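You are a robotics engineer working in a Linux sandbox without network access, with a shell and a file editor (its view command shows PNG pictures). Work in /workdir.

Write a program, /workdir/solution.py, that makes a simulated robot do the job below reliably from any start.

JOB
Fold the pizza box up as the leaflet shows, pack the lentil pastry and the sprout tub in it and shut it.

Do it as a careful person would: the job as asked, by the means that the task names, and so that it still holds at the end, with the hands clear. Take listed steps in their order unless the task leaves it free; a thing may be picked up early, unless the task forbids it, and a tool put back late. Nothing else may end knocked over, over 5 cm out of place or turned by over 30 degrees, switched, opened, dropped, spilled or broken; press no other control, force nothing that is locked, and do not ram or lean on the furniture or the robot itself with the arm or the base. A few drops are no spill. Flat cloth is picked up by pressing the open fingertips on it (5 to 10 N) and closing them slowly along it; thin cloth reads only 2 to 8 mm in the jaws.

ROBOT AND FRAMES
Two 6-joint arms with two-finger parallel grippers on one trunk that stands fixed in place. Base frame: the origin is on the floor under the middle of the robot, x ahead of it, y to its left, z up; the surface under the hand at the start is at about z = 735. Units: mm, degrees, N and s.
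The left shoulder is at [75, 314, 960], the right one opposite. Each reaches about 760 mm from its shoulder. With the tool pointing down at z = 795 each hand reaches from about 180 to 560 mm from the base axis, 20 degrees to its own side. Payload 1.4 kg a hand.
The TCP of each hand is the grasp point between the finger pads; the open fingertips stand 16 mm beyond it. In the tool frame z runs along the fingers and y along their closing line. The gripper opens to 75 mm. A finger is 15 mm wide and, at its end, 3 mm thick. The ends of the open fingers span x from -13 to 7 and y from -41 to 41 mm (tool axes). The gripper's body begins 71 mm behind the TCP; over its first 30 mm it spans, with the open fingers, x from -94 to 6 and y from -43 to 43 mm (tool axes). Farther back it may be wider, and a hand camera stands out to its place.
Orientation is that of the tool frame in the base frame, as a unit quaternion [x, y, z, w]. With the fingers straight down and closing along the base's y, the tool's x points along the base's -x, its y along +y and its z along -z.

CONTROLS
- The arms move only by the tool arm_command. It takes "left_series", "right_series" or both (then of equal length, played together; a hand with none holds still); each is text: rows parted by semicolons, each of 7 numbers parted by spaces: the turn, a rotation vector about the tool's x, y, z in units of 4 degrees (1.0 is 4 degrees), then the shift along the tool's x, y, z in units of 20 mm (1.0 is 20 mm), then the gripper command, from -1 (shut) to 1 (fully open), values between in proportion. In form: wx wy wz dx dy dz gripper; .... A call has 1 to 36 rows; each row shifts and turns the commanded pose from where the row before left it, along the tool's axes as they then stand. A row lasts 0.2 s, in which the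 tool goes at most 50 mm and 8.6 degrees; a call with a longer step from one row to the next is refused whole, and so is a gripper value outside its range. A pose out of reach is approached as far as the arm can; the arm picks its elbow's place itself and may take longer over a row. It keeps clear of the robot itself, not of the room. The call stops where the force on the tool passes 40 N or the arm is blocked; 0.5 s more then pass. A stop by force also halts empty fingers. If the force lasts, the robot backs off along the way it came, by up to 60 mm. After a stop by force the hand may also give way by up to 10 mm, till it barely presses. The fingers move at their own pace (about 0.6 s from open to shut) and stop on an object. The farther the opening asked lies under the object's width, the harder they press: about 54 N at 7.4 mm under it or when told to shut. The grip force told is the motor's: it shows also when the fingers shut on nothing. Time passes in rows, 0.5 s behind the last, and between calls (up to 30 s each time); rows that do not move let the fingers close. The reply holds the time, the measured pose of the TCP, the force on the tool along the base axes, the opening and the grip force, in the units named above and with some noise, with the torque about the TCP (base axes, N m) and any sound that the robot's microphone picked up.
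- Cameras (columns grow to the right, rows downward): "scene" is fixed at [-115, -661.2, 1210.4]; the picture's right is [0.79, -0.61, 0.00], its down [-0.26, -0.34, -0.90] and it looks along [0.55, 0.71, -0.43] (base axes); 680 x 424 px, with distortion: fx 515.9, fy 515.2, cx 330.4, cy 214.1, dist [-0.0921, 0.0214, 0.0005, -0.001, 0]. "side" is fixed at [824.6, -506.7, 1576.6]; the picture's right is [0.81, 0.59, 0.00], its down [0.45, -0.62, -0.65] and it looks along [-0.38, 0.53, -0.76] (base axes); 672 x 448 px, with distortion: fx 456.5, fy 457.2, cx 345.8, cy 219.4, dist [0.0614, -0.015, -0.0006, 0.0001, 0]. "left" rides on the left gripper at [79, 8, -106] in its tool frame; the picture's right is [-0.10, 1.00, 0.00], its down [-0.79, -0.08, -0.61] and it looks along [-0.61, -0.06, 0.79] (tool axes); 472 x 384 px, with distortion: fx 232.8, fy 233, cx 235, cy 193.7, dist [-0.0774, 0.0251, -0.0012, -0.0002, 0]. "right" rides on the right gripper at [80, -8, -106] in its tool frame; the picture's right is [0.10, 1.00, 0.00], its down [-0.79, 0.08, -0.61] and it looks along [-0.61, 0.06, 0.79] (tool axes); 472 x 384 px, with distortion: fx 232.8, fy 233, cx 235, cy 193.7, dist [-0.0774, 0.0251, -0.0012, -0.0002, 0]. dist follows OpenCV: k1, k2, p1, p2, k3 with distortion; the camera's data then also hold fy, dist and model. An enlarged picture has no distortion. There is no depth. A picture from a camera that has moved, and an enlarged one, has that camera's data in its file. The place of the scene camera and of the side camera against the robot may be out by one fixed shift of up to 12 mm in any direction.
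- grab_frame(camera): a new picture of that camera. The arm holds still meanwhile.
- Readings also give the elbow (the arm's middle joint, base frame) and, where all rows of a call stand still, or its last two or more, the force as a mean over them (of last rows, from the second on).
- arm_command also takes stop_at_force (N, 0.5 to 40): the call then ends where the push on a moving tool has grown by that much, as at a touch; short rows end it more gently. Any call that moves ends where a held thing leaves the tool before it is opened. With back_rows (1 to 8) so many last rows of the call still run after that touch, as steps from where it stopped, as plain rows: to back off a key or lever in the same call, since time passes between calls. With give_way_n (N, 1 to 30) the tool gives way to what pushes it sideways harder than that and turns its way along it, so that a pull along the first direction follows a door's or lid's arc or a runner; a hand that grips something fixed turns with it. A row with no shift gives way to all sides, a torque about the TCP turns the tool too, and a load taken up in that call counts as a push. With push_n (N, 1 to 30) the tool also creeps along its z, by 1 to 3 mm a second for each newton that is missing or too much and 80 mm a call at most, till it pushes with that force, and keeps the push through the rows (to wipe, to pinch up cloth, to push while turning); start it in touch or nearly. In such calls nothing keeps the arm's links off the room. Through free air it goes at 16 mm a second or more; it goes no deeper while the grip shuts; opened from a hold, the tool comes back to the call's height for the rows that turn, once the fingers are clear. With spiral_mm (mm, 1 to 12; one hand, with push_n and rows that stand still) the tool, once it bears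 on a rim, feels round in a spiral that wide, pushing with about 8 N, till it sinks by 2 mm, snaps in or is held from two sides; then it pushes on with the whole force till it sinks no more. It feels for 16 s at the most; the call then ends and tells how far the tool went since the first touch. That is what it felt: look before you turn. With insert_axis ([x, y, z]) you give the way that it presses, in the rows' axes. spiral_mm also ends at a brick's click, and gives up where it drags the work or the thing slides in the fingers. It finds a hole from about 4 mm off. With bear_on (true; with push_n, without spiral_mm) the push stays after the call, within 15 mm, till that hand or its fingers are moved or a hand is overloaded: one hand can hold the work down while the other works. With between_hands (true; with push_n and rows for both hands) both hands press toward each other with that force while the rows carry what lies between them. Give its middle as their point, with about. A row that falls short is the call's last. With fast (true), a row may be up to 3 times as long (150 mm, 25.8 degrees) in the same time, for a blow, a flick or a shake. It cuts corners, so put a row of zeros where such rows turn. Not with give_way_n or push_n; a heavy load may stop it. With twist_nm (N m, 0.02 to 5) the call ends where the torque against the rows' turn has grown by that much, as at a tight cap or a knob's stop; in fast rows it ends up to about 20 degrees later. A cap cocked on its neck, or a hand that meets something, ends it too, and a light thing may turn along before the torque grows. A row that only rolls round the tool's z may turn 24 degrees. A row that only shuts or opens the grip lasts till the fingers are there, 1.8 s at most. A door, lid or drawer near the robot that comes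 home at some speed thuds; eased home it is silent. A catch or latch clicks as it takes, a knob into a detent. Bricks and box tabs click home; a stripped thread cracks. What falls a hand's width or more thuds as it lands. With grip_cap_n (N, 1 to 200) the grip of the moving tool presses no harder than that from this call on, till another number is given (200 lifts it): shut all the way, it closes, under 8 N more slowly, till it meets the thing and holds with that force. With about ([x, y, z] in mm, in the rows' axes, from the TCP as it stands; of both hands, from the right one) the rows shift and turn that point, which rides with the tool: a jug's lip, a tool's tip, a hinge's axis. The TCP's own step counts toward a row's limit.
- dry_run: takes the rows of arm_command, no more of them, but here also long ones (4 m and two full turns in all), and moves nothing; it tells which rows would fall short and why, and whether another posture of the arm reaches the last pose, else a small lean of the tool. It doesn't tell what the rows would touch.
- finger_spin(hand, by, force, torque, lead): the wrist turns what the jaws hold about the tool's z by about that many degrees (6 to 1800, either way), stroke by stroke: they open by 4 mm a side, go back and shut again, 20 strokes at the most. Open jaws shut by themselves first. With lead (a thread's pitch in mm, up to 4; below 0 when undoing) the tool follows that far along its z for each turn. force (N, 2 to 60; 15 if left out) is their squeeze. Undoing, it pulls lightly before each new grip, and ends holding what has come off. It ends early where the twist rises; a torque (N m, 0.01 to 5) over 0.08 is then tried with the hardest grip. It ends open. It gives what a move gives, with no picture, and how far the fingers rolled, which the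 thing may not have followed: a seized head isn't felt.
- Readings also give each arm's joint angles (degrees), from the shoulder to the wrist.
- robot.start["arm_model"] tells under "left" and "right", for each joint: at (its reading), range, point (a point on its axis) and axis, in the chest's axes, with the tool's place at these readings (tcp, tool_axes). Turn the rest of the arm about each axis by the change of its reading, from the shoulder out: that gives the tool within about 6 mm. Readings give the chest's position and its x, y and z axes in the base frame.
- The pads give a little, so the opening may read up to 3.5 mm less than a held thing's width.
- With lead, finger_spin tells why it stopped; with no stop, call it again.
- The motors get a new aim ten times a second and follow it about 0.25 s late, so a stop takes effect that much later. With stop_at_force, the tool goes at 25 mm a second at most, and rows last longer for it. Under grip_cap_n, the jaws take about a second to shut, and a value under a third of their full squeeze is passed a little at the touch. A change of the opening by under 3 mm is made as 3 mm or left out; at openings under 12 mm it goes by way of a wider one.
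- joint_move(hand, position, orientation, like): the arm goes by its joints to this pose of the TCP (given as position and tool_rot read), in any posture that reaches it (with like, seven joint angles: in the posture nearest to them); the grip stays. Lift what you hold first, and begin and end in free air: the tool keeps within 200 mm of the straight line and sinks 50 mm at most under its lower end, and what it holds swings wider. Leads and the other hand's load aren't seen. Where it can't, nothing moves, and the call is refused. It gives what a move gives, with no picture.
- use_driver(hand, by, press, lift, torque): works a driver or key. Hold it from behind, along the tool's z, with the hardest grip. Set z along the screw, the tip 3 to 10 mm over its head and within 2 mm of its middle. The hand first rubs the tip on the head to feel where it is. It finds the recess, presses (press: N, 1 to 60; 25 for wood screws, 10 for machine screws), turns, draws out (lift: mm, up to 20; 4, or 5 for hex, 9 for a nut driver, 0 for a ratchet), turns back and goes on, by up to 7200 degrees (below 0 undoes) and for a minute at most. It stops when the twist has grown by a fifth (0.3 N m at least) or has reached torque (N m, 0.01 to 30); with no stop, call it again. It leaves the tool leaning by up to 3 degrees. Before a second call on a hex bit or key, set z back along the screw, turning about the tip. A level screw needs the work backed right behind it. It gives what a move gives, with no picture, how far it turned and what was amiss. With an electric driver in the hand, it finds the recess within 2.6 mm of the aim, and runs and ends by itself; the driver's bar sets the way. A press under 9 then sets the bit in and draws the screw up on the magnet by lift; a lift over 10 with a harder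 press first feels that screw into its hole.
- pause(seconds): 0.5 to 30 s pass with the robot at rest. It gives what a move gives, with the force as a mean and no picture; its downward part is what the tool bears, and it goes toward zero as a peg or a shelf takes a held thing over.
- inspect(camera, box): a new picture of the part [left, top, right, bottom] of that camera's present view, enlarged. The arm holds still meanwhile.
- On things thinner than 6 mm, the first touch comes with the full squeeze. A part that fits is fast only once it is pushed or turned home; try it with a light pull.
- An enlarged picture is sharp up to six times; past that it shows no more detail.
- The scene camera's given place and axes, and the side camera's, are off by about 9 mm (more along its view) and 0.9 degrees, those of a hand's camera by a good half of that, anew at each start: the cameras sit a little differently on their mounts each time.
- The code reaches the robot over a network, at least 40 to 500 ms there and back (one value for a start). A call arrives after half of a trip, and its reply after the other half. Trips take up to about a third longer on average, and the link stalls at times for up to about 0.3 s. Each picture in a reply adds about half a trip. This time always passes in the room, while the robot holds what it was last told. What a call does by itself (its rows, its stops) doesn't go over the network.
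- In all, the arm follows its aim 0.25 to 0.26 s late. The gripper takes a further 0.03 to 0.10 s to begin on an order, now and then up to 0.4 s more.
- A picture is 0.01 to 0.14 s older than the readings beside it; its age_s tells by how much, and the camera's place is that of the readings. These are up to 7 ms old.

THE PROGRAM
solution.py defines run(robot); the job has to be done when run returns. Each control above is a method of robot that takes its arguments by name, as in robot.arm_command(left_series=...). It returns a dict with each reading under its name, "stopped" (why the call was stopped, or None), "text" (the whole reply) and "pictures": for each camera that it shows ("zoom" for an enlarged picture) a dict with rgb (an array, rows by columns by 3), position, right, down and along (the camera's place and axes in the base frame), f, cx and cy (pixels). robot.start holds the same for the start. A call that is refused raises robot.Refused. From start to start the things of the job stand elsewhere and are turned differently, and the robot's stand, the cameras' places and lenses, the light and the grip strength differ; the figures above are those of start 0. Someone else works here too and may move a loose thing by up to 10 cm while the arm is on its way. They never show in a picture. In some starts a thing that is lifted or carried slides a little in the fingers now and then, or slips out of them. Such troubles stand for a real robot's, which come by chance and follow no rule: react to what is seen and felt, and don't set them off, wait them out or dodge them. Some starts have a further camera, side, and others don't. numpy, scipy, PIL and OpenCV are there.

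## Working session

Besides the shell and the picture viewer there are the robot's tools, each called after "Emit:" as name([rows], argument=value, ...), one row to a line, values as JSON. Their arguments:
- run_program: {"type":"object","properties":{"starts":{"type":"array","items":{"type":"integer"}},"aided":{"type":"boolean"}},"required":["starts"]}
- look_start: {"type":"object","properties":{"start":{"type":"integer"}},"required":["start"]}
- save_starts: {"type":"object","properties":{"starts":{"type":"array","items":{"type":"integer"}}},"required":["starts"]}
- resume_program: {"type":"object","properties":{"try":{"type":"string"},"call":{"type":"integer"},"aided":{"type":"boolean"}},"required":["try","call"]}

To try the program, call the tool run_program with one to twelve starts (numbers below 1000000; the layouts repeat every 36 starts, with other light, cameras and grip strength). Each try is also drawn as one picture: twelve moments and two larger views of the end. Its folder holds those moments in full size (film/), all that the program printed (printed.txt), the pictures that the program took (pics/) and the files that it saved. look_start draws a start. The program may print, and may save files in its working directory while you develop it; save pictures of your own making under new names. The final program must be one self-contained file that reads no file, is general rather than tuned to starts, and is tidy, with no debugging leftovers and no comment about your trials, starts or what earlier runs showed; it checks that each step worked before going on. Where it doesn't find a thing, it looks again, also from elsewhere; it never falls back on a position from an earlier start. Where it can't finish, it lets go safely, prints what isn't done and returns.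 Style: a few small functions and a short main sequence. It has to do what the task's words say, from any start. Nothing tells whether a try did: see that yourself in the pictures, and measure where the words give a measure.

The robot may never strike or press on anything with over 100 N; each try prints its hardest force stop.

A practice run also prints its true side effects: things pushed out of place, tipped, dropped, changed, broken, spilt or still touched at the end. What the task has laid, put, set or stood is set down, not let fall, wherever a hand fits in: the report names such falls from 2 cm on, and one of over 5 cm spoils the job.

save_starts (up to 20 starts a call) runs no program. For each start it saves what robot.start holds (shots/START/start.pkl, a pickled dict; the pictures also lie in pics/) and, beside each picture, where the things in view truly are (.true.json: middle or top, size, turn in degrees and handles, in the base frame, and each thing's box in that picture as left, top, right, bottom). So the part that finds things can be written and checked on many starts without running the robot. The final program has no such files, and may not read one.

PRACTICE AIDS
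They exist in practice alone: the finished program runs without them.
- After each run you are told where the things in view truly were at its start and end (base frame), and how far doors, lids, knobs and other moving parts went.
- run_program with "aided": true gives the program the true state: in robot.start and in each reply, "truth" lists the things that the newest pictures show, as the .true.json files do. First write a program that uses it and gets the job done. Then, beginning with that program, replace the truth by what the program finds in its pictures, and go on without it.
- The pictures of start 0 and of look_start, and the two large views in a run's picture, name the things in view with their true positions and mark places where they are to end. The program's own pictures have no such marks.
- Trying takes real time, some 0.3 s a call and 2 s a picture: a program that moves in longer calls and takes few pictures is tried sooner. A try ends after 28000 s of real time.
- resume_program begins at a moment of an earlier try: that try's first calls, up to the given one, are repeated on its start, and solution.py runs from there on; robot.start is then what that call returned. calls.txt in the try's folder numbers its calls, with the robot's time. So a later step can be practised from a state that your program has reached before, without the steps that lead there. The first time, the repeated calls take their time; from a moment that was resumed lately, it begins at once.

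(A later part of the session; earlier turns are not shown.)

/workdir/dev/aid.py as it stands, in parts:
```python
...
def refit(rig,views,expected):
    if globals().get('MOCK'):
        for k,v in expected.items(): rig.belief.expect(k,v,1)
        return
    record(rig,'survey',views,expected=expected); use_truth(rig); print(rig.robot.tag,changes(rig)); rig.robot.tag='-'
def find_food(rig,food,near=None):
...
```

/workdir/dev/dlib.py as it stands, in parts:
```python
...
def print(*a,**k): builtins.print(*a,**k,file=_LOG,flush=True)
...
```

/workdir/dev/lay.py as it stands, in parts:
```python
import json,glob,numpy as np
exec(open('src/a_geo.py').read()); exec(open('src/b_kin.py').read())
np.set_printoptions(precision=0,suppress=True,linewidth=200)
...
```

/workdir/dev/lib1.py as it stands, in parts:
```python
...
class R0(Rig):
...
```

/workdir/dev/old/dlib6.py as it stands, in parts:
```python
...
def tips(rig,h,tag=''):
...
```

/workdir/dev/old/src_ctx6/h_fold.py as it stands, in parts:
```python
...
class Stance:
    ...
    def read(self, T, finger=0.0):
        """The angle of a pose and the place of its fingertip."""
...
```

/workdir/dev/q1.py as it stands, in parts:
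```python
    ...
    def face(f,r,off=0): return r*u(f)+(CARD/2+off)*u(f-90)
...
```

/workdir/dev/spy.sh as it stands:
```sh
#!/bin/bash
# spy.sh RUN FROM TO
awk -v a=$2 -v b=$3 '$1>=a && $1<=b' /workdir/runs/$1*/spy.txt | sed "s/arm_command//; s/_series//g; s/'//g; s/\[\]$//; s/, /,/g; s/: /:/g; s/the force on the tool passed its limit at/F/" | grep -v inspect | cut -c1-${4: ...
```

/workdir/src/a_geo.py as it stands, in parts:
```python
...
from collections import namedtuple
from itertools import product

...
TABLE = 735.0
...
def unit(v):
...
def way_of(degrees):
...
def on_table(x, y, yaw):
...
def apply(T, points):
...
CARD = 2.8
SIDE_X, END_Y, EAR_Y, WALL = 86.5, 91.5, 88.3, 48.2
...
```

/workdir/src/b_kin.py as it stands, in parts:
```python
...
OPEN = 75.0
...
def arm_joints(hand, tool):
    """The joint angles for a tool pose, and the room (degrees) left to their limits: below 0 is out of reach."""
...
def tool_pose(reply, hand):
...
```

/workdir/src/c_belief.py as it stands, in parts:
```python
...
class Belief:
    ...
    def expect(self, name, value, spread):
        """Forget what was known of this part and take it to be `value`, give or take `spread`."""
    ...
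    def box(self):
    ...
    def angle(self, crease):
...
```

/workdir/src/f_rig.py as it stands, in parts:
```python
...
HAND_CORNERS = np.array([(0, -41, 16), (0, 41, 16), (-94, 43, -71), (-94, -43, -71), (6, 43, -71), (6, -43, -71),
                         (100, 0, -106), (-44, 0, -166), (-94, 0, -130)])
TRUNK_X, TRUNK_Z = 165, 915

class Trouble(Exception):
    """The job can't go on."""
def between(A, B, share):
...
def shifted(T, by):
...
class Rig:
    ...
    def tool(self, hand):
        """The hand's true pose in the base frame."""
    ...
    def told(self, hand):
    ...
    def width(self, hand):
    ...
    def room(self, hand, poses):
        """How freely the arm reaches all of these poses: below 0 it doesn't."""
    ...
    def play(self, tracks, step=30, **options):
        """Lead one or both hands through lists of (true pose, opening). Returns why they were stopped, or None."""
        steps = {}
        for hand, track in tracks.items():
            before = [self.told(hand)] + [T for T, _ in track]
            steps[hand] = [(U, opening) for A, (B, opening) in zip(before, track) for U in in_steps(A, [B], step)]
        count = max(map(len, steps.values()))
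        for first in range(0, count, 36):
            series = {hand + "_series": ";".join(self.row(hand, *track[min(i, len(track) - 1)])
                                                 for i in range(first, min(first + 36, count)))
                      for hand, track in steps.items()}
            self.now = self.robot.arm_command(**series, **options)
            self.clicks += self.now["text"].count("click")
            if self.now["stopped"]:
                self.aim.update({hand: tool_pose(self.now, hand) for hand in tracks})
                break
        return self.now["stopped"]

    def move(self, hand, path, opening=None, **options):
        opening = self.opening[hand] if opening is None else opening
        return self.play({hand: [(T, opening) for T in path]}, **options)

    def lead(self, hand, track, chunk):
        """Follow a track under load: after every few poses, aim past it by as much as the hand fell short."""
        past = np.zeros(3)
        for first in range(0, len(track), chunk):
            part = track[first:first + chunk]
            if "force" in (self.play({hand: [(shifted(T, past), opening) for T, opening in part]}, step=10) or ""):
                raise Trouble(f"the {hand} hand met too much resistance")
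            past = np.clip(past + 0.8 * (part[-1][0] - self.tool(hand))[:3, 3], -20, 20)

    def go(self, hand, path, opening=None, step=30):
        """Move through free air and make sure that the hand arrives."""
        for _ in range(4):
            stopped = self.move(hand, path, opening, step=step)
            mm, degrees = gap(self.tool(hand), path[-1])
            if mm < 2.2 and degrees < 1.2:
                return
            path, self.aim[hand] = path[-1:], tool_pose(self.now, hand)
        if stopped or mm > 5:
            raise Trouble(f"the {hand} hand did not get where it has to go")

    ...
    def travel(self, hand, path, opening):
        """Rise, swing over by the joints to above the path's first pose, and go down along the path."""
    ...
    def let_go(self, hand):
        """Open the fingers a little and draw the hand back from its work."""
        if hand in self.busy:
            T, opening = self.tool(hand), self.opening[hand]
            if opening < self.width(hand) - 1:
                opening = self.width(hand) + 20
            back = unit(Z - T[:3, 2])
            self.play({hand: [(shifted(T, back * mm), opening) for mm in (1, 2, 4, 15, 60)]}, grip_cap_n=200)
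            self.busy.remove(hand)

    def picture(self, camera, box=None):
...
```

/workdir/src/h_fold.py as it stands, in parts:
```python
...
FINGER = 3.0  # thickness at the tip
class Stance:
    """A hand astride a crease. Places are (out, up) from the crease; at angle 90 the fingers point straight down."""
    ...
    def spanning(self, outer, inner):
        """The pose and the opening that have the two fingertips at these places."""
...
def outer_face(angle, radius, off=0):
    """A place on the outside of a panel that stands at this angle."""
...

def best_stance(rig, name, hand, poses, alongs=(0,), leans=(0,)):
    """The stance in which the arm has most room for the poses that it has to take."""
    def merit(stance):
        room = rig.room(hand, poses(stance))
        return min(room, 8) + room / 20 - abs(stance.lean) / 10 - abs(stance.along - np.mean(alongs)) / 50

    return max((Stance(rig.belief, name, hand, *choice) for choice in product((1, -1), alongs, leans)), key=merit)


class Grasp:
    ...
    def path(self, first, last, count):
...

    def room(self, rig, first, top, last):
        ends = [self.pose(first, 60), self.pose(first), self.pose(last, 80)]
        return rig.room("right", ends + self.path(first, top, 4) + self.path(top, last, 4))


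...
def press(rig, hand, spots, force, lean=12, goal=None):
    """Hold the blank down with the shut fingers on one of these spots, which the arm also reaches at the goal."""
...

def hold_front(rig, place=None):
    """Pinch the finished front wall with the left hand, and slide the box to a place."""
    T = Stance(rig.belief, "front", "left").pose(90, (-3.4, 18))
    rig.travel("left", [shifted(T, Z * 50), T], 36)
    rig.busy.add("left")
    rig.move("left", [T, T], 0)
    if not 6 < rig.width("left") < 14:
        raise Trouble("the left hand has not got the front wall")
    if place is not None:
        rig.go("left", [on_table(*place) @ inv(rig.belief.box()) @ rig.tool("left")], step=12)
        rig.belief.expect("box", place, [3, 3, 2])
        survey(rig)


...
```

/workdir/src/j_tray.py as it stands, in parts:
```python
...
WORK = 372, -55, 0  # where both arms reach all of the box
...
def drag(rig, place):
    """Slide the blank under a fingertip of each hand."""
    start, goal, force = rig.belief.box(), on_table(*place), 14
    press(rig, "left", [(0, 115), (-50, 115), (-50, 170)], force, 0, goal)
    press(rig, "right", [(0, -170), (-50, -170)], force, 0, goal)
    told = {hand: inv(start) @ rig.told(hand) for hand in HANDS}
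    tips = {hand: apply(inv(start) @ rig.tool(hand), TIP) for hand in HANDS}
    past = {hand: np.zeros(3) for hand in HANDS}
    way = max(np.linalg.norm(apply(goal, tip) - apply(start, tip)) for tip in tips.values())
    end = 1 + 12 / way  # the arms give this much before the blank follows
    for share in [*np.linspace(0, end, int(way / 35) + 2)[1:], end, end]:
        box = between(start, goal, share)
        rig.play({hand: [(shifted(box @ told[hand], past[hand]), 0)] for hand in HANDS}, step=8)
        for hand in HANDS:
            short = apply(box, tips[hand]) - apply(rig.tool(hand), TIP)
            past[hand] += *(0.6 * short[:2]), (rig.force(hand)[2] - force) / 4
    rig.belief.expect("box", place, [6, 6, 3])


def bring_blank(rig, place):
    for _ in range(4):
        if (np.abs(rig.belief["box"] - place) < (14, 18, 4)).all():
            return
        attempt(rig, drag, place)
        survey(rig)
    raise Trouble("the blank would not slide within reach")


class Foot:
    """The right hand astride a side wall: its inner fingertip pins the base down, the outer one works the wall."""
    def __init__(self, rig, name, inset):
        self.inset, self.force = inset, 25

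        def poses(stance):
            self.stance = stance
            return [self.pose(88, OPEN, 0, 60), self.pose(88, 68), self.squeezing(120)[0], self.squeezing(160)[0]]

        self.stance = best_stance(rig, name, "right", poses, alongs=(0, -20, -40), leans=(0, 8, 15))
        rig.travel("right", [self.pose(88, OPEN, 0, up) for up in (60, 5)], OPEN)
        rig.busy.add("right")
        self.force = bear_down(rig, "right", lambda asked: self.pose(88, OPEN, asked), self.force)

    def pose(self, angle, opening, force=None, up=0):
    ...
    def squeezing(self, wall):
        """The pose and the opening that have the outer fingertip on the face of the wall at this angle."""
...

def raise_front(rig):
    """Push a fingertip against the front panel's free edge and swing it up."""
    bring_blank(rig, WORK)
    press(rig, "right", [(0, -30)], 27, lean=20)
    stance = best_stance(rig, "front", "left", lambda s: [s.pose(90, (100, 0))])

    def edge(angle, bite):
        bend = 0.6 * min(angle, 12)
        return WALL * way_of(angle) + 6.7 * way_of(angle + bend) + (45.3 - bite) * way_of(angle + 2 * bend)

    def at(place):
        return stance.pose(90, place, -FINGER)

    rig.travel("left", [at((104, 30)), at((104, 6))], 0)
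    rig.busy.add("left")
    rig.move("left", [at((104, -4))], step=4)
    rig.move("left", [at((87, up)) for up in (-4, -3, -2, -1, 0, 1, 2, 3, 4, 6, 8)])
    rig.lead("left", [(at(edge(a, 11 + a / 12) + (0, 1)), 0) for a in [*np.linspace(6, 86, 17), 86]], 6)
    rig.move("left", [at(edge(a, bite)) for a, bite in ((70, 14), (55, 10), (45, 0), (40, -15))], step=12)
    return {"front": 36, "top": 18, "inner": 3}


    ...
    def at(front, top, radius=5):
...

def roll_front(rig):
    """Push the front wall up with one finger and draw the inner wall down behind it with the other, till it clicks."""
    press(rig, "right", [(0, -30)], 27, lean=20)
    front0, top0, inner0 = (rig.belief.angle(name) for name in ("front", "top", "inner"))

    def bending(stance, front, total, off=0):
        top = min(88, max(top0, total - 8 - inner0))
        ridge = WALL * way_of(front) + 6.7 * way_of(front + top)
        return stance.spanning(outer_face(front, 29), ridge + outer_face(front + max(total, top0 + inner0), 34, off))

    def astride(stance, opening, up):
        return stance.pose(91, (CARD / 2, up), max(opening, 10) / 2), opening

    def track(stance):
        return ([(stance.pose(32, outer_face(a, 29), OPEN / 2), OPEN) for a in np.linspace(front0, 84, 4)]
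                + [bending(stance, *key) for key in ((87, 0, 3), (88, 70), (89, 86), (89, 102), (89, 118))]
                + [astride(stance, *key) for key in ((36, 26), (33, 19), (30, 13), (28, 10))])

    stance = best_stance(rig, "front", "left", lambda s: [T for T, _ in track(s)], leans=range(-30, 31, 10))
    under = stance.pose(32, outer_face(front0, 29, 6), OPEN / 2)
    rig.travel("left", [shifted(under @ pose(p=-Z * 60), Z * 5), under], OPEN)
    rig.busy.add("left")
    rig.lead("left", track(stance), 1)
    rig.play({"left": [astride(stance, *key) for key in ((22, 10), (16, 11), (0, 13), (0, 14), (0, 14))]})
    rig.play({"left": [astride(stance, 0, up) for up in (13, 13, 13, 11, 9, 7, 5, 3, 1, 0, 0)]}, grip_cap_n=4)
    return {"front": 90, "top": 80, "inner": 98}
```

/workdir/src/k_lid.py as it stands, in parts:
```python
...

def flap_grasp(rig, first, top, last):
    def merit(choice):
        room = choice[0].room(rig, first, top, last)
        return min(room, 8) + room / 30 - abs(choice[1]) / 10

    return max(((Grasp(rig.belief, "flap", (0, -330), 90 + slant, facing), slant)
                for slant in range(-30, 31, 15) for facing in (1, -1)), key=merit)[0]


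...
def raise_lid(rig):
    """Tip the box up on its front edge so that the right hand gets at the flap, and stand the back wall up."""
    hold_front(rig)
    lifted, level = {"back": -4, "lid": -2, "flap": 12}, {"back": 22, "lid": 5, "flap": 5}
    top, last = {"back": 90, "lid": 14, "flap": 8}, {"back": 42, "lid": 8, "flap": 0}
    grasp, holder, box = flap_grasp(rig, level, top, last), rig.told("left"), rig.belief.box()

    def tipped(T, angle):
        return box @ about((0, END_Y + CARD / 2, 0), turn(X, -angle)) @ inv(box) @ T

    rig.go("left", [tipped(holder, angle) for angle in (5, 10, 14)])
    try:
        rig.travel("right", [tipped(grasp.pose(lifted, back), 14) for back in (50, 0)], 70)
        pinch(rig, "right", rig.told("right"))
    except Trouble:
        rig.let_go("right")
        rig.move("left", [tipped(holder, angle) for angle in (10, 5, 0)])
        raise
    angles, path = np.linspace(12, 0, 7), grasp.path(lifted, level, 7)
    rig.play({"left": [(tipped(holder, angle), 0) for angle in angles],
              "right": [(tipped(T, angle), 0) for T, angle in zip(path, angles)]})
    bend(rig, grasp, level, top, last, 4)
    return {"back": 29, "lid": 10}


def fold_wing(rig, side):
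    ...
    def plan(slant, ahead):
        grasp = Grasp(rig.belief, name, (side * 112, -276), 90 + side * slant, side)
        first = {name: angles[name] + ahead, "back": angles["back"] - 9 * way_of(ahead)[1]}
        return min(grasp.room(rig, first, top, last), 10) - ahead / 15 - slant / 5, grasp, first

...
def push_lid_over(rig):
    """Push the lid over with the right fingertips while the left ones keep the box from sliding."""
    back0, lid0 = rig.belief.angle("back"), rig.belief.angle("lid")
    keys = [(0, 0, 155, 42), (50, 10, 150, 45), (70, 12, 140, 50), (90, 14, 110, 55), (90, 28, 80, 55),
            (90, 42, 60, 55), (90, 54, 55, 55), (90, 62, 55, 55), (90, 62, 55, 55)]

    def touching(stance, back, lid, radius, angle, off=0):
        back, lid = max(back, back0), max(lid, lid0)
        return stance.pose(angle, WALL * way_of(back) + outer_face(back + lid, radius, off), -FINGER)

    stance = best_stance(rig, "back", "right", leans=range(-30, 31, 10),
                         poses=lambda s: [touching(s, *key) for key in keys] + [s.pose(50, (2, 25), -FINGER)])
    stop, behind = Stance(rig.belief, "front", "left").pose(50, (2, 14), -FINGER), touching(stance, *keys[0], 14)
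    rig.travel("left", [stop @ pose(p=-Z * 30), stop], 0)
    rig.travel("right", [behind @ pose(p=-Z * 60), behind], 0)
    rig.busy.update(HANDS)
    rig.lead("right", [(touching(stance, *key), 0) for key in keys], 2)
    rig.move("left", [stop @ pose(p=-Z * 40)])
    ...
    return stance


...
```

```bash
cd /workdir && cat dev/lib1.py; cat dev/mock.py | head -70; grep "^33[68] " runs/068_start13/spy.txt | cut -c100-420
```

```text
import pickle,re,numpy as np,glob
exec(''.join(open(f).read() for f in sorted(glob.glob('/workdir/src/[a-y]_*.py'))))
np.set_printoptions(precision=1,suppress=True,linewidth=200)
class R0(Rig):
    def __init__(s,box=(372,-60,0)): s.belief=Belief(); s.belief.expect('box',box,1)
def u(a): return np.array([np.cos(np.radians(a)),np.sin(np.radians(a))])
"""kinematic mock: python3 dev/mock.py START  (runs solution.py; pictures are blank)"""
import sys,os,pickle,json,glob,runpy,numpy as np
from scipy.spatial.transform import Rotation as Rot
class Mock:
    class Refused(Exception): pass
    def __init__(s,n,G,start=None):
        s.G=G; s.start=start or pickle.load(open(f'/workdir/shots/{n}/start.pkl','rb'))
        if start is None: s.start['truth']=[t for f in glob.glob(f'/workdir/shots/{n}/pics/*.true.json') for t in json.load(open(f))['things']]
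        s.first=pickle.load(open(f'/workdir/shots/{n}/start.pkl','rb'))
        s.T={h:G['tool_pose'](s.start,h) for h in ('left','right')}; s.o={h:75. for h in s.T}; s.n=0; s.t=0; s.trace=[]; s.rooms={}
    def reply(s):
        import inspect; r=dict(stopped=None,text='click' if 'roll_front' in [f.function for f in inspect.stack(0)] and s.o['left']<1 else '',pictures={},t=s.t,truth=[])
        for h,T in s.T.items():
            r[h+'_position']=T[:3,3].tolist(); r[h+'_tool_rot']=Rot.from_matrix(T[:3,:3]).as_quat().tolist(); r[h+'_force']=[0,0,0]; r[h+'_moment']=[0,0,0]; r[h+'_opening']=s.width(h); r[h+'_grasp_force']=0
        return r
    def width(s,h):
        import inspect
        names=[f.function for f in inspect.stack(0)]
        if 'move_food' in names and s.o[h]<1: return 48
        if 'hold_front' in names and s.o[h]<1: return 8.6
        if 'raise_wall' in names and s.o[h]<74: return s.o[h]+9
        return max(s.o[h],2.2 if 'pinch' in names else 0)
    def arm_command(s,left_series=None,right_series=None,**kw):
        s.n+=1
        S={h:[list(map(float,r.split())) for r in t.split(';')] for h,t in (('left',left_series),('right',right_series)) if t}
        assert len({len(v) for v in S.values()})==1
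        n=len(list(S.values())[0]); assert n<=36; s.t+=n*.2+.7
        for i in range(n):
            for h,R in S.items():
                r=np.array(R[i]); assert abs(r[6])<=1 and np.linalg.norm(r[:3])*4<=8.6 and np.linalg.norm(r[3:6])*20<=50,r
                s.T[h]=s.T[h]@s.G['pose'](s.G['from_rotvec'](r[:3]*4),r[3:6]*20); s.o[h]=(r[6]+1)*37.5
            s.trace.append((s.n,dict(s.T),dict(s.o)))
        import inspect
        who=[f.function for f in inspect.stack(0) if f.filename.endswith('solution.py')]
        who=next((w for w in who if w not in ('f','play','move','go','lead','travel','bear_down','pinch','bend','__init__')),'')
        for h in S:
            room=min(s.G['arm_joints'](h,T[h])[1] for _,T,_ in s.trace[-n:]); s.rooms[who,h[0]]=min(s.rooms.get((who,h[0]),99),room)
        return s.reply()
    def dry_run(s,**kw): s.n+=1; return dict(text='every row is in reach',stopped=None)
    def pause(s,seconds): s.n+=1; s.t+=seconds; return s.reply()
    def pic(s,c):
        p=dict(s.first['pictures'][c]); p['rgb']=np.full_like(p['rgb'],128)
        if c in s.T:
            C=s.T[c]@s.G['MOUNT'][c]; p.update(position=C[:3,3],right=C[:3,0],down=C[:3,1],along=C[:3,2])
        return p
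    def grab_frame(s,camera): s.n+=1; return dict(pictures={camera:s.pic(camera)},text='',stopped=None,truth=[])
    def inspect(s,camera,box): s.n+=1; return dict(pictures={'zoom':s.pic(camera)},text='',stopped=None,truth=[])
if __name__=='__main__':
    os.makedirs('/tmp/mock',exist_ok=True); os.chdir('/tmp/mock')
    G=runpy.run_path('/workdir/solution.py'); G['run'].__globals__['MOCK']=True
    m=Mock(int(sys.argv[1]),G)
    if 'STATE' in G:
        import zlib,base64
        m.start['truth']=[]; ex=pickle.loads(zlib.decompress(base64.b64decode(G['STATE'])))[2]; m.T=dict(ex['aim']); m.o=dict(ex['opening']); m.start.update({k:v for k,v in m.reply().items() if k not in('truth','pictures')})
    if 1: G['run'](m); print('mock ok',m.n,'calls',round(m.t),'s',{f'{w}/{h}':round(r) for (w,h),r in m.rooms.items() if r<6})
3.3, 0.2], 33.4)] ['stopped in row 17 (right hand): the force on the tool passed its limit at 40 N (the readings are from after the stop); the commanded pose is now the measured one']
['stopped in row 5 (right hand): the force on the tool passed its limit at 63 N (the readings are from after the stop); the commanded pose is now the measured one']
```

```bash
cd /workdir && cat > dev/w1.py <<'E'
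from lib1 import *
def mk(rig,name,facing,along,lean,inset=57,force=25):
    f=Foot.__new__(Foot); f.inset,f.force=inset,force; f.stance=Stance(rig.belief,name,'right',facing,along,lean); return f
for x in (378,390,405):
    rig=R0((x,-57,0))
    for facing,along,lean in ((1,0,0),(1,0,15),(1,-40,15),(-1,-40,0),(-1,-40,15),(-1,-40,-15)):
        f=mk(rig,'near',facing,along,lean)
        Ts=[f.pose(88,68),f.squeezing(120)[0],f.squeezing(160)[0]]
        print(x,facing,along,lean,[round(rig.room('right',[T])) for T in Ts],arm_joints('right',Ts[2])[0], 'low corner %.0f'%(apply(f.pose(128,27,0),HAND_CORNERS)[2:,2].min()-TABLE))
E
cd dev && python3 w1.py
```

```text
378 1 0 0 [57, 6, 3] [ 36.1  80.1  38.5  84.7  71.5 -65.1] low corner 55
378 1 0 15 [55, 20, 18] [ 31.   68.2  61.1  69.7  63.4 -66.1] low corner 51
378 1 -40 15 [48, 22, 21] [ 26.5  64.1  69.6  67.   64.7 -70.7] low corner 51
378 -1 -40 0 [-5, 5, 5] [ 22.   62.8  74.7  70.9  82.5 112.9] low corner 55
378 -1 -40 15 [1, 7, 8] [ 16.4  59.   86.   61.7  73.5 109.9] low corner 34
378 -1 -40 -15 [-12, 2, 2] [ 27.6  69.4  60.9  81.2  90.9 116.3] low corner 51
390 1 0 0 [55, 1, -5] [ 35.3  87.6  23.4  92.7  71.8 -65.9] low corner 55
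390 1 0 15 [57, 16, 15] [ 30.2  71.4  54.7  73.3  63.7 -66.9] low corner 51
390 1 -40 15 [50, 19, 18] [ 25.9  66.9  64.1  70.1  65.  -71.4] low corner 51
390 -1 -40 0 [-4, 5, 6] [ 21.4  65.3  69.5  73.6  82.8 112.4] low corner 55
390 -1 -40 15 [2, 8, 9] [ 16.   61.2  81.5  64.3  73.7 109.4] low corner 34
390 -1 -40 -15 [-11, 2, 2] [ 26.9  72.5  54.6  84.5  91.2 115.8] low corner 51
405 1 0 0 [54, -115, -116] [-12.6  63.3  13.8 203.8 153.8  99.5] low corner 55
405 1 0 15 [60, 12, 9] [ 29.3  76.3  44.9  78.7  63.9 -67.8] low corner 51
405 1 -40 15 [54, 15, 14] [ 25.1  70.8  56.1  74.5  65.2 -72.2] low corner 51
405 -1 -40 0 [-3, 6, 6] [ 20.7  68.9  62.4  77.4  83.1 111.8] low corner 55
405 -1 -40 15 [3, 8, 9] [ 15.4  64.1  75.4  67.6  73.9 108.9] low corner 34
405 -1 -40 -15 [-9, 1, -1] [ 26.1  77.3  44.9  89.5  91.7 115.2] low corner 51
```

```bash
cd /workdir && f(){ dev/spy.sh $1 $2 $3 200 | sed 's/; the commanded.*//; s/out of reach,approached as far as the arm can//; s/(the readings.*//; s/raise_wall -1//; s/roll_front//; s/ (row.*//'; }; f 068_start13 89 96; echo; f 068_start13 1032 1047; echo; f 068_start14 711 731; sed -n '60,70p' runs/068_start13/log.txt | cut -c1-120
```

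```text
89 drag  {left:5,right:5} 138.0 [(l,[361.9,-18.1,756.6],[4.0,-3.6,11.4],0.0),(r,[407.3,-302.8,751.1],[1.4,-8.9,15.9],0.0)] 
90 drag  {left:5,right:5} 139.8 [(l,[344.5,10.3,755.4],[2.4,-1.7,11.8],0.0),(r,[392.1,-271.4,750.8],[4.5,-10.3,17.9],0.0)] 
91 drag  {left:5,right:5} 141.5 [(l,[327.1,39.9,754.5],[3.7,-3.2,14.4],0.0),(r,[375.7,-239.7,750.8],[1.9,-8.9,14.2],0.0)] 
92 drag  {left:5,right:5} 142.5 [(l,[325.8,41.1,754.5],[2.4,-3.0,14.7],0.0),(r,[373.5,-234.3,751.1],[3.2,-9.0,13.5],0.0)] ["left hand :row 1
93 drag  {left:3,right:3} 143.5 [(l,[325.7,41.2,754.4],[2.7,-2.5,14.6],0.0),(r,[370.3,-225.8,750.9],[2.4,-7.9,13.7],0.0)] ["left hand :row 1
94 drag  {left:3,right:3} 144.5 [(l,[325.7,41.2,754.4],[2.2,-2.2,15.3],0.0),(r,[368.0,-220.0,751.0],[3.0,-8.2,12.9],0.0)] ["left hand :row 1
95 drag  {left:10,grip_cap_n:200} 145.9 [(l,[330.8,32.7,757.4],[-2.9,2.8,14.9],0.0)] [stopped in row 4 (left hand):F 48 N 
96 drag  {right:8,grip_cap_n:200} 148.3 [(r,[382.9,-272.6,822.2],[-0.5,0.0,-1.5],0.0)] 

1032 -  {right:2} 1782.6 [(r,[374.7,-164.8,787.3],[0.3,-0.3,0.0],0.0)] 
1033 -  {right:1} 1783.6 [(r,[374.9,-159.4,787.1],[0.0,-0.6,0.2],0.0)] 
1034 -  {right:1} 1784.7 [(r,[375.6,-157.9,786.1],[-3.9,-0.9,1.1],0.0)] 
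1035 -  {left:1} 1786.2 [(l,[373.5,21.8,848.4],[-0.9,0.5,2.0],54.0)] 
1036 -  {left:2} 1787.5 [(l,[374.0,19.7,843.5],[1.8,-1.6,1.5],47.1)] 
1037 -  {left:1} 1789.0 [(l,[373.0,16.6,840.7],[1.4,-0.8,0.0],44.1)] 
1038 -  {left:1} 1790.0 [(l,[372.7,9.7,839.1],[-4.7,4.6,1.5],44.2)] 
1039 -  {left:1} 1791.5 [(l,[373.3,2.2,835.5],[-2.3,4.8,0.6],43.4)] 
1040 -  {left:1} 1792.5 [(l,[373.4,-0.9,834.9],[-3.4,6.2,1.3],43.6)] 
1041 -  {left:1} 1793.5 [(l,[374.0,0.9,825.5],[0.8,1.9,0.2],43.6)] 
1042 -  {left:1} 1794.6 [(l,[374.1,2.1,821.0],[2.3,0.5,0.6],43.6)] 
1043 -  {left:6} 1796.5 [(l,[373.1,-2.1,833.4],[-3.4,3.7,6.7],56.8)] 
1044 -  {left:3} 1797.9 [(l,[370.8,-0.0,825.5],[3.6,-1.9,28.4],59.5)] 
1045 -  {left:2} 1799.3 [(l,[372.2,-1.6,831.1],[0.0,2.9,13.0],59.5)] [stopped in row 2 (left hand):F 43 N 
1046 -  {left:6,grip_cap_n:200} 1801.3 [(l,[370.4,-2.7,880.7],[-5.7,4.8,-0.6],59.8)] 
1047 -  {right:6,grip_cap_n:200} 1803.3 [(r,[376.0,-180.5,841.5],[1.1,0.5,-2.1],0.0)] 

711   {right:4} 1123.2 [(r,[371.5,-101.8,758.6],[-0.8,0.1,1.6],0.0)] 
712   {right:4} 1124.7 [(r,[371.0,-107.8,749.8],[0.9,-0.4,16.5],0.0)] 
713   {right:2} 1125.8 [(r,[370.3,-107.9,749.2],[-0.2,0.1,20.0],0.0)] 
714   {right:2} 1126.8 [(r,[369.3,-108.5,748.2],[1.1,0.0,24.7],0.0)] 
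715   {left:1} 1127.8 [(l,[353.2,182.1,1015.0],[0.6,-0.1,0.3],75.0)] 
716   {left:13} 1131.0 [(l,[362.7,106.2,837.1],[0.0,0.7,2.0],75.0)] 
717   {left:1} 1131.9 [(l,[364.6,105.9,833.6],[-1.0,-0.4,2.0],75.0)] 
718   {left:7} 1134.0 [(l,[363.6,55.5,797.7],[-1.3,0.6,1.2],75.0)] 
719   {left:1} 1134.9 [(l,[363.4,52.4,801.3],[-0.3,0.5,-1.4],75.0)] 
720   {left:2} 1135.9 [(l,[364.0,49.0,807.1],[-0.2,-0.1,-4.3],75.0)] 
721   {left:2} 1137.0 [(l,[363.5,41.8,813.1],[2.1,2.4,-2.6],75.0)] 
722   {left:2} 1138.1 [(l,[363.5,32.8,817.1],[0.6,5.5,-3.0],75.0)] 
723   {left:1} 1139.5 [(l,[362.8,39.8,808.1],[3.2,12.8,4.8],58.0)] 
724   {left:2} 1141.0 [(l,[364.6,35.0,798.5],[0.9,2.4,-2.5],50.8)] [stopped in row 2 (left hand):the held thing left the tool
725   {left:4} 1142.9 [(l,[362.3,10.0,813.7],[0.7,1.3,0.4],49.0)] [stopped in row 4 (left hand):the held thing left the tool
726   {left:2} 1143.9 [(l,[364.3,-2.3,810.4],[-3.5,5.2,9.0],44.2)] 
727   {left:2} 1145.0 [(l,[364.0,-0.2,802.3],[-0.7,3.8,18.7],39.1)] 
728   {left:2} 1146.1 [(l,[360.9,0.8,792.2],[-0.2,3.1,29.4],36.6)] 
729   {left:2} 1147.2 [(l,[360.4,-4.2,799.6],[-3.3,3.6,11.3],37.7)] [stopped in row 2 (left hand):F 46 N 
730   {left:6,grip_cap_n:200} 1149.1 [(l,[360.1,3.3,849.7],[0.9,-0.7,-1.4],57.5)] 
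731   {right:6,grip_cap_n:200} 1150.9 [(r,[367.5,-118.5,811.0],[-1.1,0.4,-2.4],0.0)] 
fold_wing 1 flap:-7 FW:91
fold_flap [373,-55,0]
fold_flap back:34 flap:63
- 
move_food: the fingers did not get the lentil pastry
move_food pastry 
move_food pastry 
- 
move_food ut tub 
shut [375,-52,0] back:90 lid:58
  # 1045 stopped in row 2 (left hand): F 43 N; the commanded pose is now the measured one
```

```bash
cd /workdir && f(){ dev/spy.sh $1 $2 $3 200 | sed 's/; the commanded.*//; s/out of reach,approached as far as the arm can//; s/(the readings.*//; s/raise_front//; s/roll_front//; s/ (row.*//'; }; for r in 27 14 9; do echo == $r; grep raise_front runs/068_start$r/spy.txt | grep "'left_series'" | awk '{print $1}' | while read n; do f 068_start$r $n $n; done | awk -F'[][,]' '$5<800' | cut -d' ' -f1,4- | head -22; done; n=$(grep -n "roll_front" runs/068_start7/spy.txt | head -1 | cut -d: -f1); f 068_start7 $((n+18)) $((n+24)); cat runs/068_start13/saved.txt | tr '\n' ' '
```

```text
== 27
393 {left:1} 603.5 [(l,[351.4,181.4,1004.7],[0.9,1.8,0.2],75.1)] 
394 {left:12} 606.5 [(l,[371.3,133.6,787.1],[-2.7,1.5,1.0],0.0)] 
395 {left:3} 607.7 [(l,[370.6,133.6,762.7],[0.5,0.5,0.7],0.0)] 
396 {left:3} 608.9 [(l,[370.7,133.5,752.7],[-0.9,0.5,1.3],0.0)] 
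397 {left:11} 611.6 [(l,[370.7,124.9,761.5],[1.3,2.7,-1.1],0.0)] 
398 {left:7} 613.6 [(l,[369.2,99.9,807.3],[2.5,-0.2,-1.4],0.0)] 
399 {left:6} 615.4 [(l,[369.6,59.2,835.7],[-2.0,2.4,1.3],0.0)] 
400 {left:6} 617.2 [(l,[368.6,23.9,838.9],[-2.6,2.7,0.1],0.0)] 
401 {left:8} 619.4 [(l,[368.9,104.9,841.2],[5.1,-2.9,-1.3],0.0)] 
402 {left:6,grip_cap_n:200} 621.2 [(l,[366.5,105.1,899.6],[-0.1,0.5,-1.8],0.0)] 
404 {left:1} 623.7 [(l,[366.8,105.1,899.7],[1.3,-1.2,-0.8],0.0)] 
405 {left:12} 626.7 [(l,[349.6,181.4,1004.4],[-2.1,-0.9,-1.2],75.1)] 
418 {left:1} 640.4 [(l,[349.8,181.4,1004.7],[0.7,-0.9,-0.1],75.1)] 
419 {left:12} 643.5 [(l,[370.2,133.5,786.9],[-5.2,1.9,0.9],0.0)] 
420 {left:3} 644.7 [(l,[370.0,133.8,762.8],[-0.4,0.3,1.7],0.0)] 
421 {left:3} 645.9 [(l,[370.5,133.1,752.7],[-0.1,0.3,0.5],0.0)] 
422 {left:11} 648.7 [(l,[370.4,125.2,761.6],[0.2,2.2,-1.3],0.0)] 
423 {left:7} 650.7 [(l,[369.9,99.9,806.9],[-0.8,0.9,-0.5],0.0)] 
424 {left:7} 652.6 [(l,[369.2,60.7,836.2],[-3.3,2.2,0.7],0.0)] 
425 {left:6} 654.4 [(l,[367.6,23.7,839.0],[-2.8,2.3,0.3],0.0)] 
426 {left:9} 656.8 [(l,[369.8,105.8,840.9],[2.5,-0.8,-0.9],0.0)] 
427 {left:6,grip_cap_n:200} 658.6 [(l,[368.4,106.3,899.4],[-0.5,-0.3,-1.0],0.0)] 
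== 14
647 {left:1} 1017.8 [(l,[355.6,185.0,1013.3],[-1.4,-0.2,0.7],74.5)] 
648 {left:13} 1021.1 [(l,[369.5,133.9,788.1],[-2.1,1.8,1.3],0.0)] 
649 {left:1} 1022.0 [(l,[367.7,137.7,786.2],[-0.2,0.2,1.8],0.0)] 
650 {left:3} 1023.2 [(l,[366.8,137.7,762.3],[-3.6,1.8,1.8],0.0)] 
651 {left:3} 1024.5 [(l,[367.3,138.0,753.2],[0.5,0.8,1.8],0.0)] 
652 {left:11} 1027.4 [(l,[367.3,129.6,762.8],[3.5,1.2,-1.1],0.0)] 
653 {left:7} 1029.5 [(l,[368.0,104.3,808.0],[-1.9,1.1,-0.1],0.0)] 
654 {left:6} 1031.4 [(l,[368.2,65.1,835.0],[-4.1,3.2,0.6],0.0)] 
655 {left:6} 1033.2 [(l,[367.3,30.7,840.2],[-2.5,2.3,0.4],0.0)] 
656 {left:8} 1035.5 [(l,[367.4,110.2,840.6],[4.0,-2.6,-1.3],0.0)] 
657 {left:6,grip_cap_n:200} 1037.4 [(l,[366.7,110.3,899.8],[1.1,-0.7,-2.4],0.0)] 
659 {left:1} 1040.1 [(l,[366.9,110.0,899.7],[1.2,-0.2,-1.1],0.0)] 
660 {left:12} 1043.2 [(l,[354.4,185.8,1011.4],[-0.8,0.3,-0.6],75.0)] 
673 {left:1} 1058.1 [(l,[354.5,185.8,1011.7],[0.6,0.1,0.3],75.0)] 
674 {left:12} 1061.2 [(l,[368.8,137.5,786.9],[-0.3,0.2,2.5],0.0)] 
675 {left:3} 1062.5 [(l,[367.9,137.5,763.2],[-0.8,0.4,1.8],0.0)] 
676 {left:3} 1063.7 [(l,[368.0,137.5,753.3],[-2.1,1.0,1.2],0.0)] 
677 {left:11} 1066.6 [(l,[367.8,129.6,762.8],[1.4,2.8,-2.8],0.0)] 
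678 {left:7} 1068.7 [(l,[367.6,112.4,806.6],[0.8,3.6,-0.6],0.0)] 
679 {left:7} 1070.8 [(l,[366.5,75.0,837.2],[-3.2,7.3,5.5],0.0)] 
680 {left:7} 1072.8 [(l,[366.7,22.8,838.7],[-1.9,4.3,2.6],0.0)] 
681 {left:10} 1075.5 [(l,[367.8,110.3,840.0],[2.4,-2.4,-1.4],0.0)] 
== 9
488 {left:1} 777.2 [(l,[347.1,178.1,1003.7],[-0.8,-1.0,-0.1],74.6)] 
489 {left:12} 780.3 [(l,[370.1,136.7,791.3],[1.5,-0.5,1.3],0.0)] 
490 {left:1} 781.1 [(l,[366.0,136.5,786.6],[-3.3,2.2,0.6],0.0)] 
491 {left:3} 782.4 [(l,[364.7,134.4,762.6],[0.6,0.9,2.6],0.0)] 
492 {left:1} 783.3 [(l,[367.2,135.2,762.7],[-0.6,0.0,-0.3],0.0)] 
493 {left:3} 784.5 [(l,[367.8,135.2,753.6],[-1.1,0.0,2.1],0.0)] 
494 {left:11} 787.4 [(l,[367.2,128.2,763.6],[0.6,2.9,-2.2],0.0)] 
495 {left:7} 789.4 [(l,[366.4,111.0,808.4],[0.7,4.1,-0.3],0.0)] 
496 {left:7} 791.5 [(l,[362.5,72.8,838.7],[-1.4,6.5,5.3],0.0)] 
497 {left:7} 793.5 [(l,[360.6,18.8,840.4],[-2.0,3.7,2.4],0.0)] 
498 {left:10} 796.2 [(l,[365.3,108.2,841.4],[3.2,-4.1,-1.1],0.0)] 
499 {left:6,grip_cap_n:200} 798.0 [(l,[364.2,108.3,899.7],[-3.3,2.5,-0.9],0.0)] 
501 {left:1} 800.8 [(l,[364.6,108.0,900.0],[0.0,0.4,-0.4],0.0)] 
502 {left:12} 803.8 [(l,[347.5,178.4,1001.2],[0.8,0.5,-0.7],74.8)] 
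584   {left:2} 931.3 [(l,[377.2,18.0,787.9],[-3.6,4.0,3.6],38.9)] 
585   {left:2} 932.3 [(l,[376.7,17.4,783.5],[-3.8,3.2,6.5],35.9)] 
586   {left:1} 933.2 [(l,[376.6,18.9,776.7],[-1.3,0.3,6.5],33.1)] 
587   {left:1} 934.5 [(l,[376.3,21.0,769.5],[-1.6,2.2,5.3],29.2)] 
588   {left:1} 935.9 [(l,[376.9,22.4,766.4],[-2.1,1.2,5.3],27.6)] 
589   {left:5} 937.5 [(l,[376.7,30.6,769.3],[2.7,-2.0,-0.9],8.5)] 
590   {left:11,grip_cap_n:4} 940.4 [(l,[375.7,30.4,766.8],[-1.5,0.5,16.5],8.5)] 
SAVED s1 call 163 SAVED s2 call 678 SAVED s3 call 752 SAVED s4 call 836 SAVED s5 call 949 SAVED s6 call 1010 
```

```bash
cd /workdir && python3 - <<'E'
def edit(p,*pairs):
    s=open(p).read()
    for a,b in pairs:
        assert a in s,(p,a); s=s.replace(a,b)
    open(p,'w').write(s)
edit('src/f_rig.py',
('TRUNK_X, TRUNK_Z = 165, 915','TRUNK_X, TRUNK_Z = 190, 915'),
('''        """Lead one or both hands through lists of (true pose, opening). Returns why they were stopped, or None."""''','''        """Lead one or both hands through lists of (true pose, opening), till the end or till they are stopped."""'''),
('''                self.aim.update({hand: tool_pose(self.now, hand) for hand in tracks})
                break
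        return self.now["stopped"]
''','''                self.aim.update({hand: tool_pose(self.now, hand) for hand in tracks})
                if "force" in self.now["stopped"] and "stop_at_force" not in options:
                    raise Trouble(f"the {' or the '.join(tracks)} hand met too much resistance")
                break
'''),
('''        return self.play({hand: [(T, opening) for T in path]}, **options)''','''        self.play({hand: [(T, opening) for T in path]}, **options)'''),
('''            if "force" in (self.play({hand: [(shifted(T, past), opening) for T, opening in part]}, step=10) or ""):
                raise Trouble(f"the {hand} hand met too much resistance")
''','''            self.play({hand: [(shifted(T, past), opening) for T, opening in part]}, step=10)
'''),
('''            stopped = self.move(hand, path, opening, step=step)''','''            self.move(hand, path, opening, step=step)'''),
('''        if stopped or mm > 5:''','''        if mm > 6:'''),
('''        if hand in self.busy:
            T, opening = self.tool(hand), self.opening[hand]
            if opening < self.width(hand) - 1:
                opening = self.width(hand) + 20
            back = unit(Z - T[:3, 2])
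            self.play({hand: [(shifted(T, back * mm), opening) for mm in (1, 2, 4, 15, 60)]}, grip_cap_n=200)
            self.busy.remove(hand)
''','''        for _ in range(2):
            if hand in self.busy:
                T, opening = self.tool(hand), self.opening[hand]
                if opening < self.width(hand) - 1:
                    opening = self.width(hand) + 20
                with suppress(Trouble):
                    self.move(hand, [shifted(T, unit(Z - T[:3, 2]) * mm) for mm in (1, 2, 4, 15, 60)], opening,
                              grip_cap_n=200)
                    self.busy.remove(hand)
'''))
edit('src/a_geo.py',('from itertools import product','from contextlib import suppress\nfrom itertools import product'))
edit('src/h_fold.py',
('alongs=(0,), leans=(0,)):','alongs=(0,), leans=(0,), enough=8):'),
('return min(room, 8) + room / 20 - abs(stance.lean)','return min(room, enough) + room / 20 - abs(stance.lean)'),
('''    if place is not None:
        rig.go("left", [on_table''','''    if not is_at(rig, place, (8, 8, 3)):
        rig.go("left", [on_table'''),
('def hold_front(rig, place=None):','''def is_at(rig, place, within):
    return (np.abs(rig.belief["box"] - place) < within).all()


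def hold_front(rig, place):'''))
edit('src/j_tray.py',
('''        if (np.abs(rig.belief["box"] - place) < (14, 18, 4)).all():''','''        if is_at(rig, place, (14, 18, 4)):'''),
('''    start, goal, force = rig.belief.box(), on_table(*place), 14
    press(rig, "left", [(0, 115), (-50, 115), (-50, 170)], force, 0, goal)
    press(rig, "right", [(0, -170), (-50, -170)], force, 0, goal)
''','''    start, goal, force = rig.belief.box(), on_table(*place), 14
    way = np.linalg.norm(apply(goal - start, [(0, 115, 0), (0, -170, 0)]), axis=1).max()
    end = 1 + 12 / way  # the arms give this much before the blank follows
    press(rig, "left", [(0, 115), (-50, 115), (-50, 170)], force, 0, between(start, goal, end))
    press(rig, "right", [(0, -170), (-50, -170)], force, 0, between(start, goal, end))
'''),
('''    way = max(np.linalg.norm(apply(goal, tip) - apply(start, tip)) for tip in tips.values())
    end = 1 + 12 / way  # the arms give this much before the blank follows
    for share''','''    for share'''),
('''self.squeezing(120)[0], self.squeezing(160)[0]]''','''self.squeezing(120 if inset > 25 else 95)[0]]'''),
('leans=(0, 8, 15))','leans=(0, 8, 15, 22), enough=18)'),
('''    rig.move("left", [at((87, up)) for up in (-4, -3, -2, -1, 0, 1, 2, 3, 4, 6, 8)])
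    rig.lead("left", [(at(edge(a, 11 + a / 12) + (0, 1)), 0) for a in''','''    rig.move("left", [at((90, -5))] + [at((80, up)) for up in (-5, -3, -2, -1, 0, 1, 2, 3, 4, 6, 8)])
    rig.lead("left", [(at(edge(a, max(20 - a / 5, 11 + a / 12)) + (0, 1)), 0) for a in'''))
s=open('src/j_tray.py').read()
s=s[:s.index('def roll_front')]+'''def astride(stance, opening, up):
    """The fingers pointing down on both sides of the front wall, the outer one on its face."""
    return stance.pose(91, (CARD / 2, up), max(opening, 10) / 2), opening


def rolling(stance):
    """The way of a hand that pushes the front wall up with one finger and draws the inner wall down with the other."""
    front0, top0, inner0 = (stance.belief.angle(name) for name in ("front", "top", "inner"))

    def pushing(front, off=0):
        return stance.pose(np.interp(front, (30, 88), (32, 24)), outer_face(front, 29, off), OPEN / 2), OPEN

    def bending(total, off):
        top = min(88, max(top0, total - 8 - inner0))
        ridge = WALL * way_of(89) + 6.7 * way_of(89 + top)
        return stance.spanning(outer_face(89, 29), ridge + outer_face(89 + max(total, top0 + inner0), 33, off))

    down = [astride(stance, *key) for key in ((36, 26), (33, 19), (30, 13), (28, 10))]
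    if front0 > 75 and top0 + inner0 > 160:
        return [astride(stance, 36, up) for up in (110, 60)] + down
    under = pushing(front0, 6)[0]
    return ([(shifted(under @ pose(p=-Z * 60), Z * 5), OPEN), (under, OPEN)]
            + [pushing(a) for a in (*np.linspace(front0, 88, 4), 88)]
            + [bending(*key) for key in ((0, 8), (70, 0), (86, 0), (102, 0), (118, 0))] + down)


def roll_front(rig):
    """Roll the inner wall over the ears, squeeze it home and stroke it down till its tabs click."""
    press(rig, "right", [(0, -30)], 27, lean=20)
    stance = best_stance(rig, "front", "left", lambda s: [T for T, _ in rolling(s)], leans=range(-30, 31, 10))
    track, clicks = rolling(stance), rig.clicks
    rig.travel("left", [track[0][0], track[1][0]], track[0][1])
    rig.busy.add("left")
    rig.lead("left", track[2:], 1)
    for _ in range(4):
        closing = (22, 10), (16, 11), (0, 13), (0, 14), (0, 14), (0, 14)
        rig.play({"left": [astride(stance, *key) for key in closing]}, grip_cap_n=200)
        rig.play({"left": [astride(stance, 0, up) for up in (13, 13, 13, 11, 9, 7, 5, 3, 1, 0, 0)]}, grip_cap_n=4)
        if rig.clicks > clicks:
            return {"front": 90, "top": 80, "inner": 98}
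    raise Trouble("the tabs did not click")
'''
open('src/j_tray.py','w').write(s)
edit('src/k_lid.py',
('''def flap_grasp(rig, first, top, last):
    def merit(choice):
        room = choice[0].room(rig, first, top, last)
''','''def flap_grasp(rig, first, top, last, before=lambda grasp: []):
    def merit(choice):
        room = rig.room("right", before(choice[0]) + choice[0].sweep(first, top, last))
'''),
('''    hold_front(rig)
''','''    hold_front(rig, WORK)
'''),
('''    grasp, holder, box = flap_grasp(rig, level, top, last), rig.told("left"), rig.belief.box()
''','''    holder, box = rig.told("left"), rig.belief.box()
'''),
('''    rig.go("left", [tipped(holder, angle) for angle in (5, 10, 14)])
    try:
        rig.travel("right", [tipped(grasp.pose(lifted, back), 14) for back in (50, 0)], 70)
''','''    def approach(grasp):
        return [tipped(grasp.pose(lifted, back), 14) for back in (45, 0)]

    grasp = flap_grasp(rig, level, top, last, approach)
    rig.go("left", [tipped(holder, angle) for angle in (5, 10, 14)])
    try:
        rig.travel("right", approach(grasp), 70)
'''),
('min(grasp.room(rig, first, top, last), 10)','min(rig.room("right", grasp.sweep(first, top, last)), 10)'),
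('''    stance = best_stance(rig, "back", "right", leans=range(-30, 31, 10),
                         poses=lambda s: [touching(s, *key) for key in keys] + [s.pose(50, (2, 25), -FINGER)])
    stop, behind = Stance(rig.belief, "front", "left").pose(50, (2, 14), -FINGER), touching(stance, *keys[0], 14)
    rig.travel("left", [stop @ pose(p=-Z * 30), stop], 0)
    rig.travel("right", [behind @ pose(p=-Z * 60), behind], 0)
''','''    def approach(stance):
        return [touching(stance, *keys[0], 14) @ pose(p=-Z * back) for back in (50, 0)]

    def poses(stance):
        return approach(stance) + [touching(stance, *key) for key in keys] + [stance.pose(50, (2, 25), -FINGER)]

    stance = best_stance(rig, "back", "right", poses, (-20, 0, 20), range(-30, 31, 10))
    stop = Stance(rig.belief, "front", "left").pose(50, (2, 14), -FINGER)
    rig.travel("left", [stop @ pose(p=-Z * 30), stop], 0)
    rig.travel("right", approach(stance), 0)
'''))
edit('src/h_fold.py',('''    def room(self, rig, first, top, last):
        ends = [self.pose(first, 60), self.pose(first), self.pose(last, 80)]
        return rig.room("right", ends + self.path(first, top, 4) + self.path(top, last, 4))
''','''    def sweep(self, first, top, last):
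        """Poses of the whole way: in, through these angles, and out."""
        ends = [self.pose(first, 60), self.pose(first), self.pose(last, 80)]
        return ends + self.path(first, top, 4) + self.path(top, last, 4)
'''))
edit('dev/aid.py',("; rig.robot.tag='-'",""))
E
cat > dev/w2.py <<'E'
from lib1 import *
import itertools
for x,y in ((372,-55),(384,-48),(398,-55)):
  for back0,lid0 in ((36,0),(25,12),(52,52)):
    rig=R0((x,y,2)); rig.belief.expect('back',back0,1); rig.belief.expect('lid',lid0,1)
    out=[]
    for r0,e0 in ((155,42),(155,32),(135,42),(120,42),(120,34)):
        def touching(stance, back, lid, radius, angle, off=0):
            back, lid = max(back, back0), max(lid, lid0)
            return stance.pose(angle, WALL * way_of(back) + outer_face(back + lid, radius, off), -FINGER)
        best=max((rig.room('right',[touching(s,0,0,r0,e0,14)@pose(p=-Z*b) for b in (0,50)]),s.facing,s.along,s.lean) for s in (Stance(rig.belief,'back','right',*c) for c in itertools.product((1,-1),(-20,0,20),range(-30,31,10))))
        out.append((r0,e0,round(best[0]),*best[1:]))
    print(x,y,back0,lid0,out)
E
cd dev; python3 w2.py
```

```text
372 -55 36 0 [(155, 42, 33, -1, 20, -30), (155, 32, 25, -1, 20, -30), (135, 42, 35, -1, 20, -20), (120, 42, 37, -1, 20, -20), (120, 34, 30, -1, 0, -20)]
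372 -55 25 12 [(155, 42, 33, -1, 20, -30), (155, 32, 25, -1, 20, -30), (135, 42, 36, -1, 20, -20), (120, 42, 37, -1, 20, -20), (120, 34, 30, -1, 0, -20)]
372 -55 52 52 [(155, 42, 42, -1, 20, -30), (155, 32, 33, -1, 20, -30), (135, 42, 40, -1, 20, -20), (120, 42, 40, -1, 20, -20), (120, 34, 34, -1, 20, -30)]
384 -48 36 0 [(155, 42, 34, -1, 20, -30), (155, 32, 26, -1, 20, -30), (135, 42, 37, -1, 20, -20), (120, 42, 37, -1, 20, -20), (120, 34, 30, -1, -20, -20)]
384 -48 25 12 [(155, 42, 33, -1, 20, -30), (155, 32, 25, -1, 20, -30), (135, 42, 37, -1, 20, -20), (120, 42, 37, -1, 20, -20), (120, 34, 30, -1, -20, -20)]
384 -48 52 52 [(155, 42, 44, -1, 20, -30), (155, 32, 34, -1, 20, -30), (135, 42, 42, -1, 20, -30), (120, 42, 41, -1, 20, -30), (120, 34, 35, -1, 20, -30)]
398 -55 36 0 [(155, 42, 34, -1, 20, -30), (155, 32, 26, -1, 20, -30), (135, 42, 35, -1, 20, -20), (120, 42, 37, -1, 20, -20), (120, 34, 30, -1, -20, -20)]
398 -55 25 12 [(155, 42, 34, -1, 20, -30), (155, 32, 25, -1, 20, -30), (135, 42, 36, -1, 20, -20), (120, 42, 37, -1, 20, -20), (120, 34, 30, -1, -20, -20)]
398 -55 52 52 [(155, 42, 44, -1, 20, -30), (155, 32, 33, -1, 20, -30), (135, 42, 43, -1, 20, -30), (120, 42, 43, -1, 20, -30), (120, 34, 34, -1, 20, -30)]
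```

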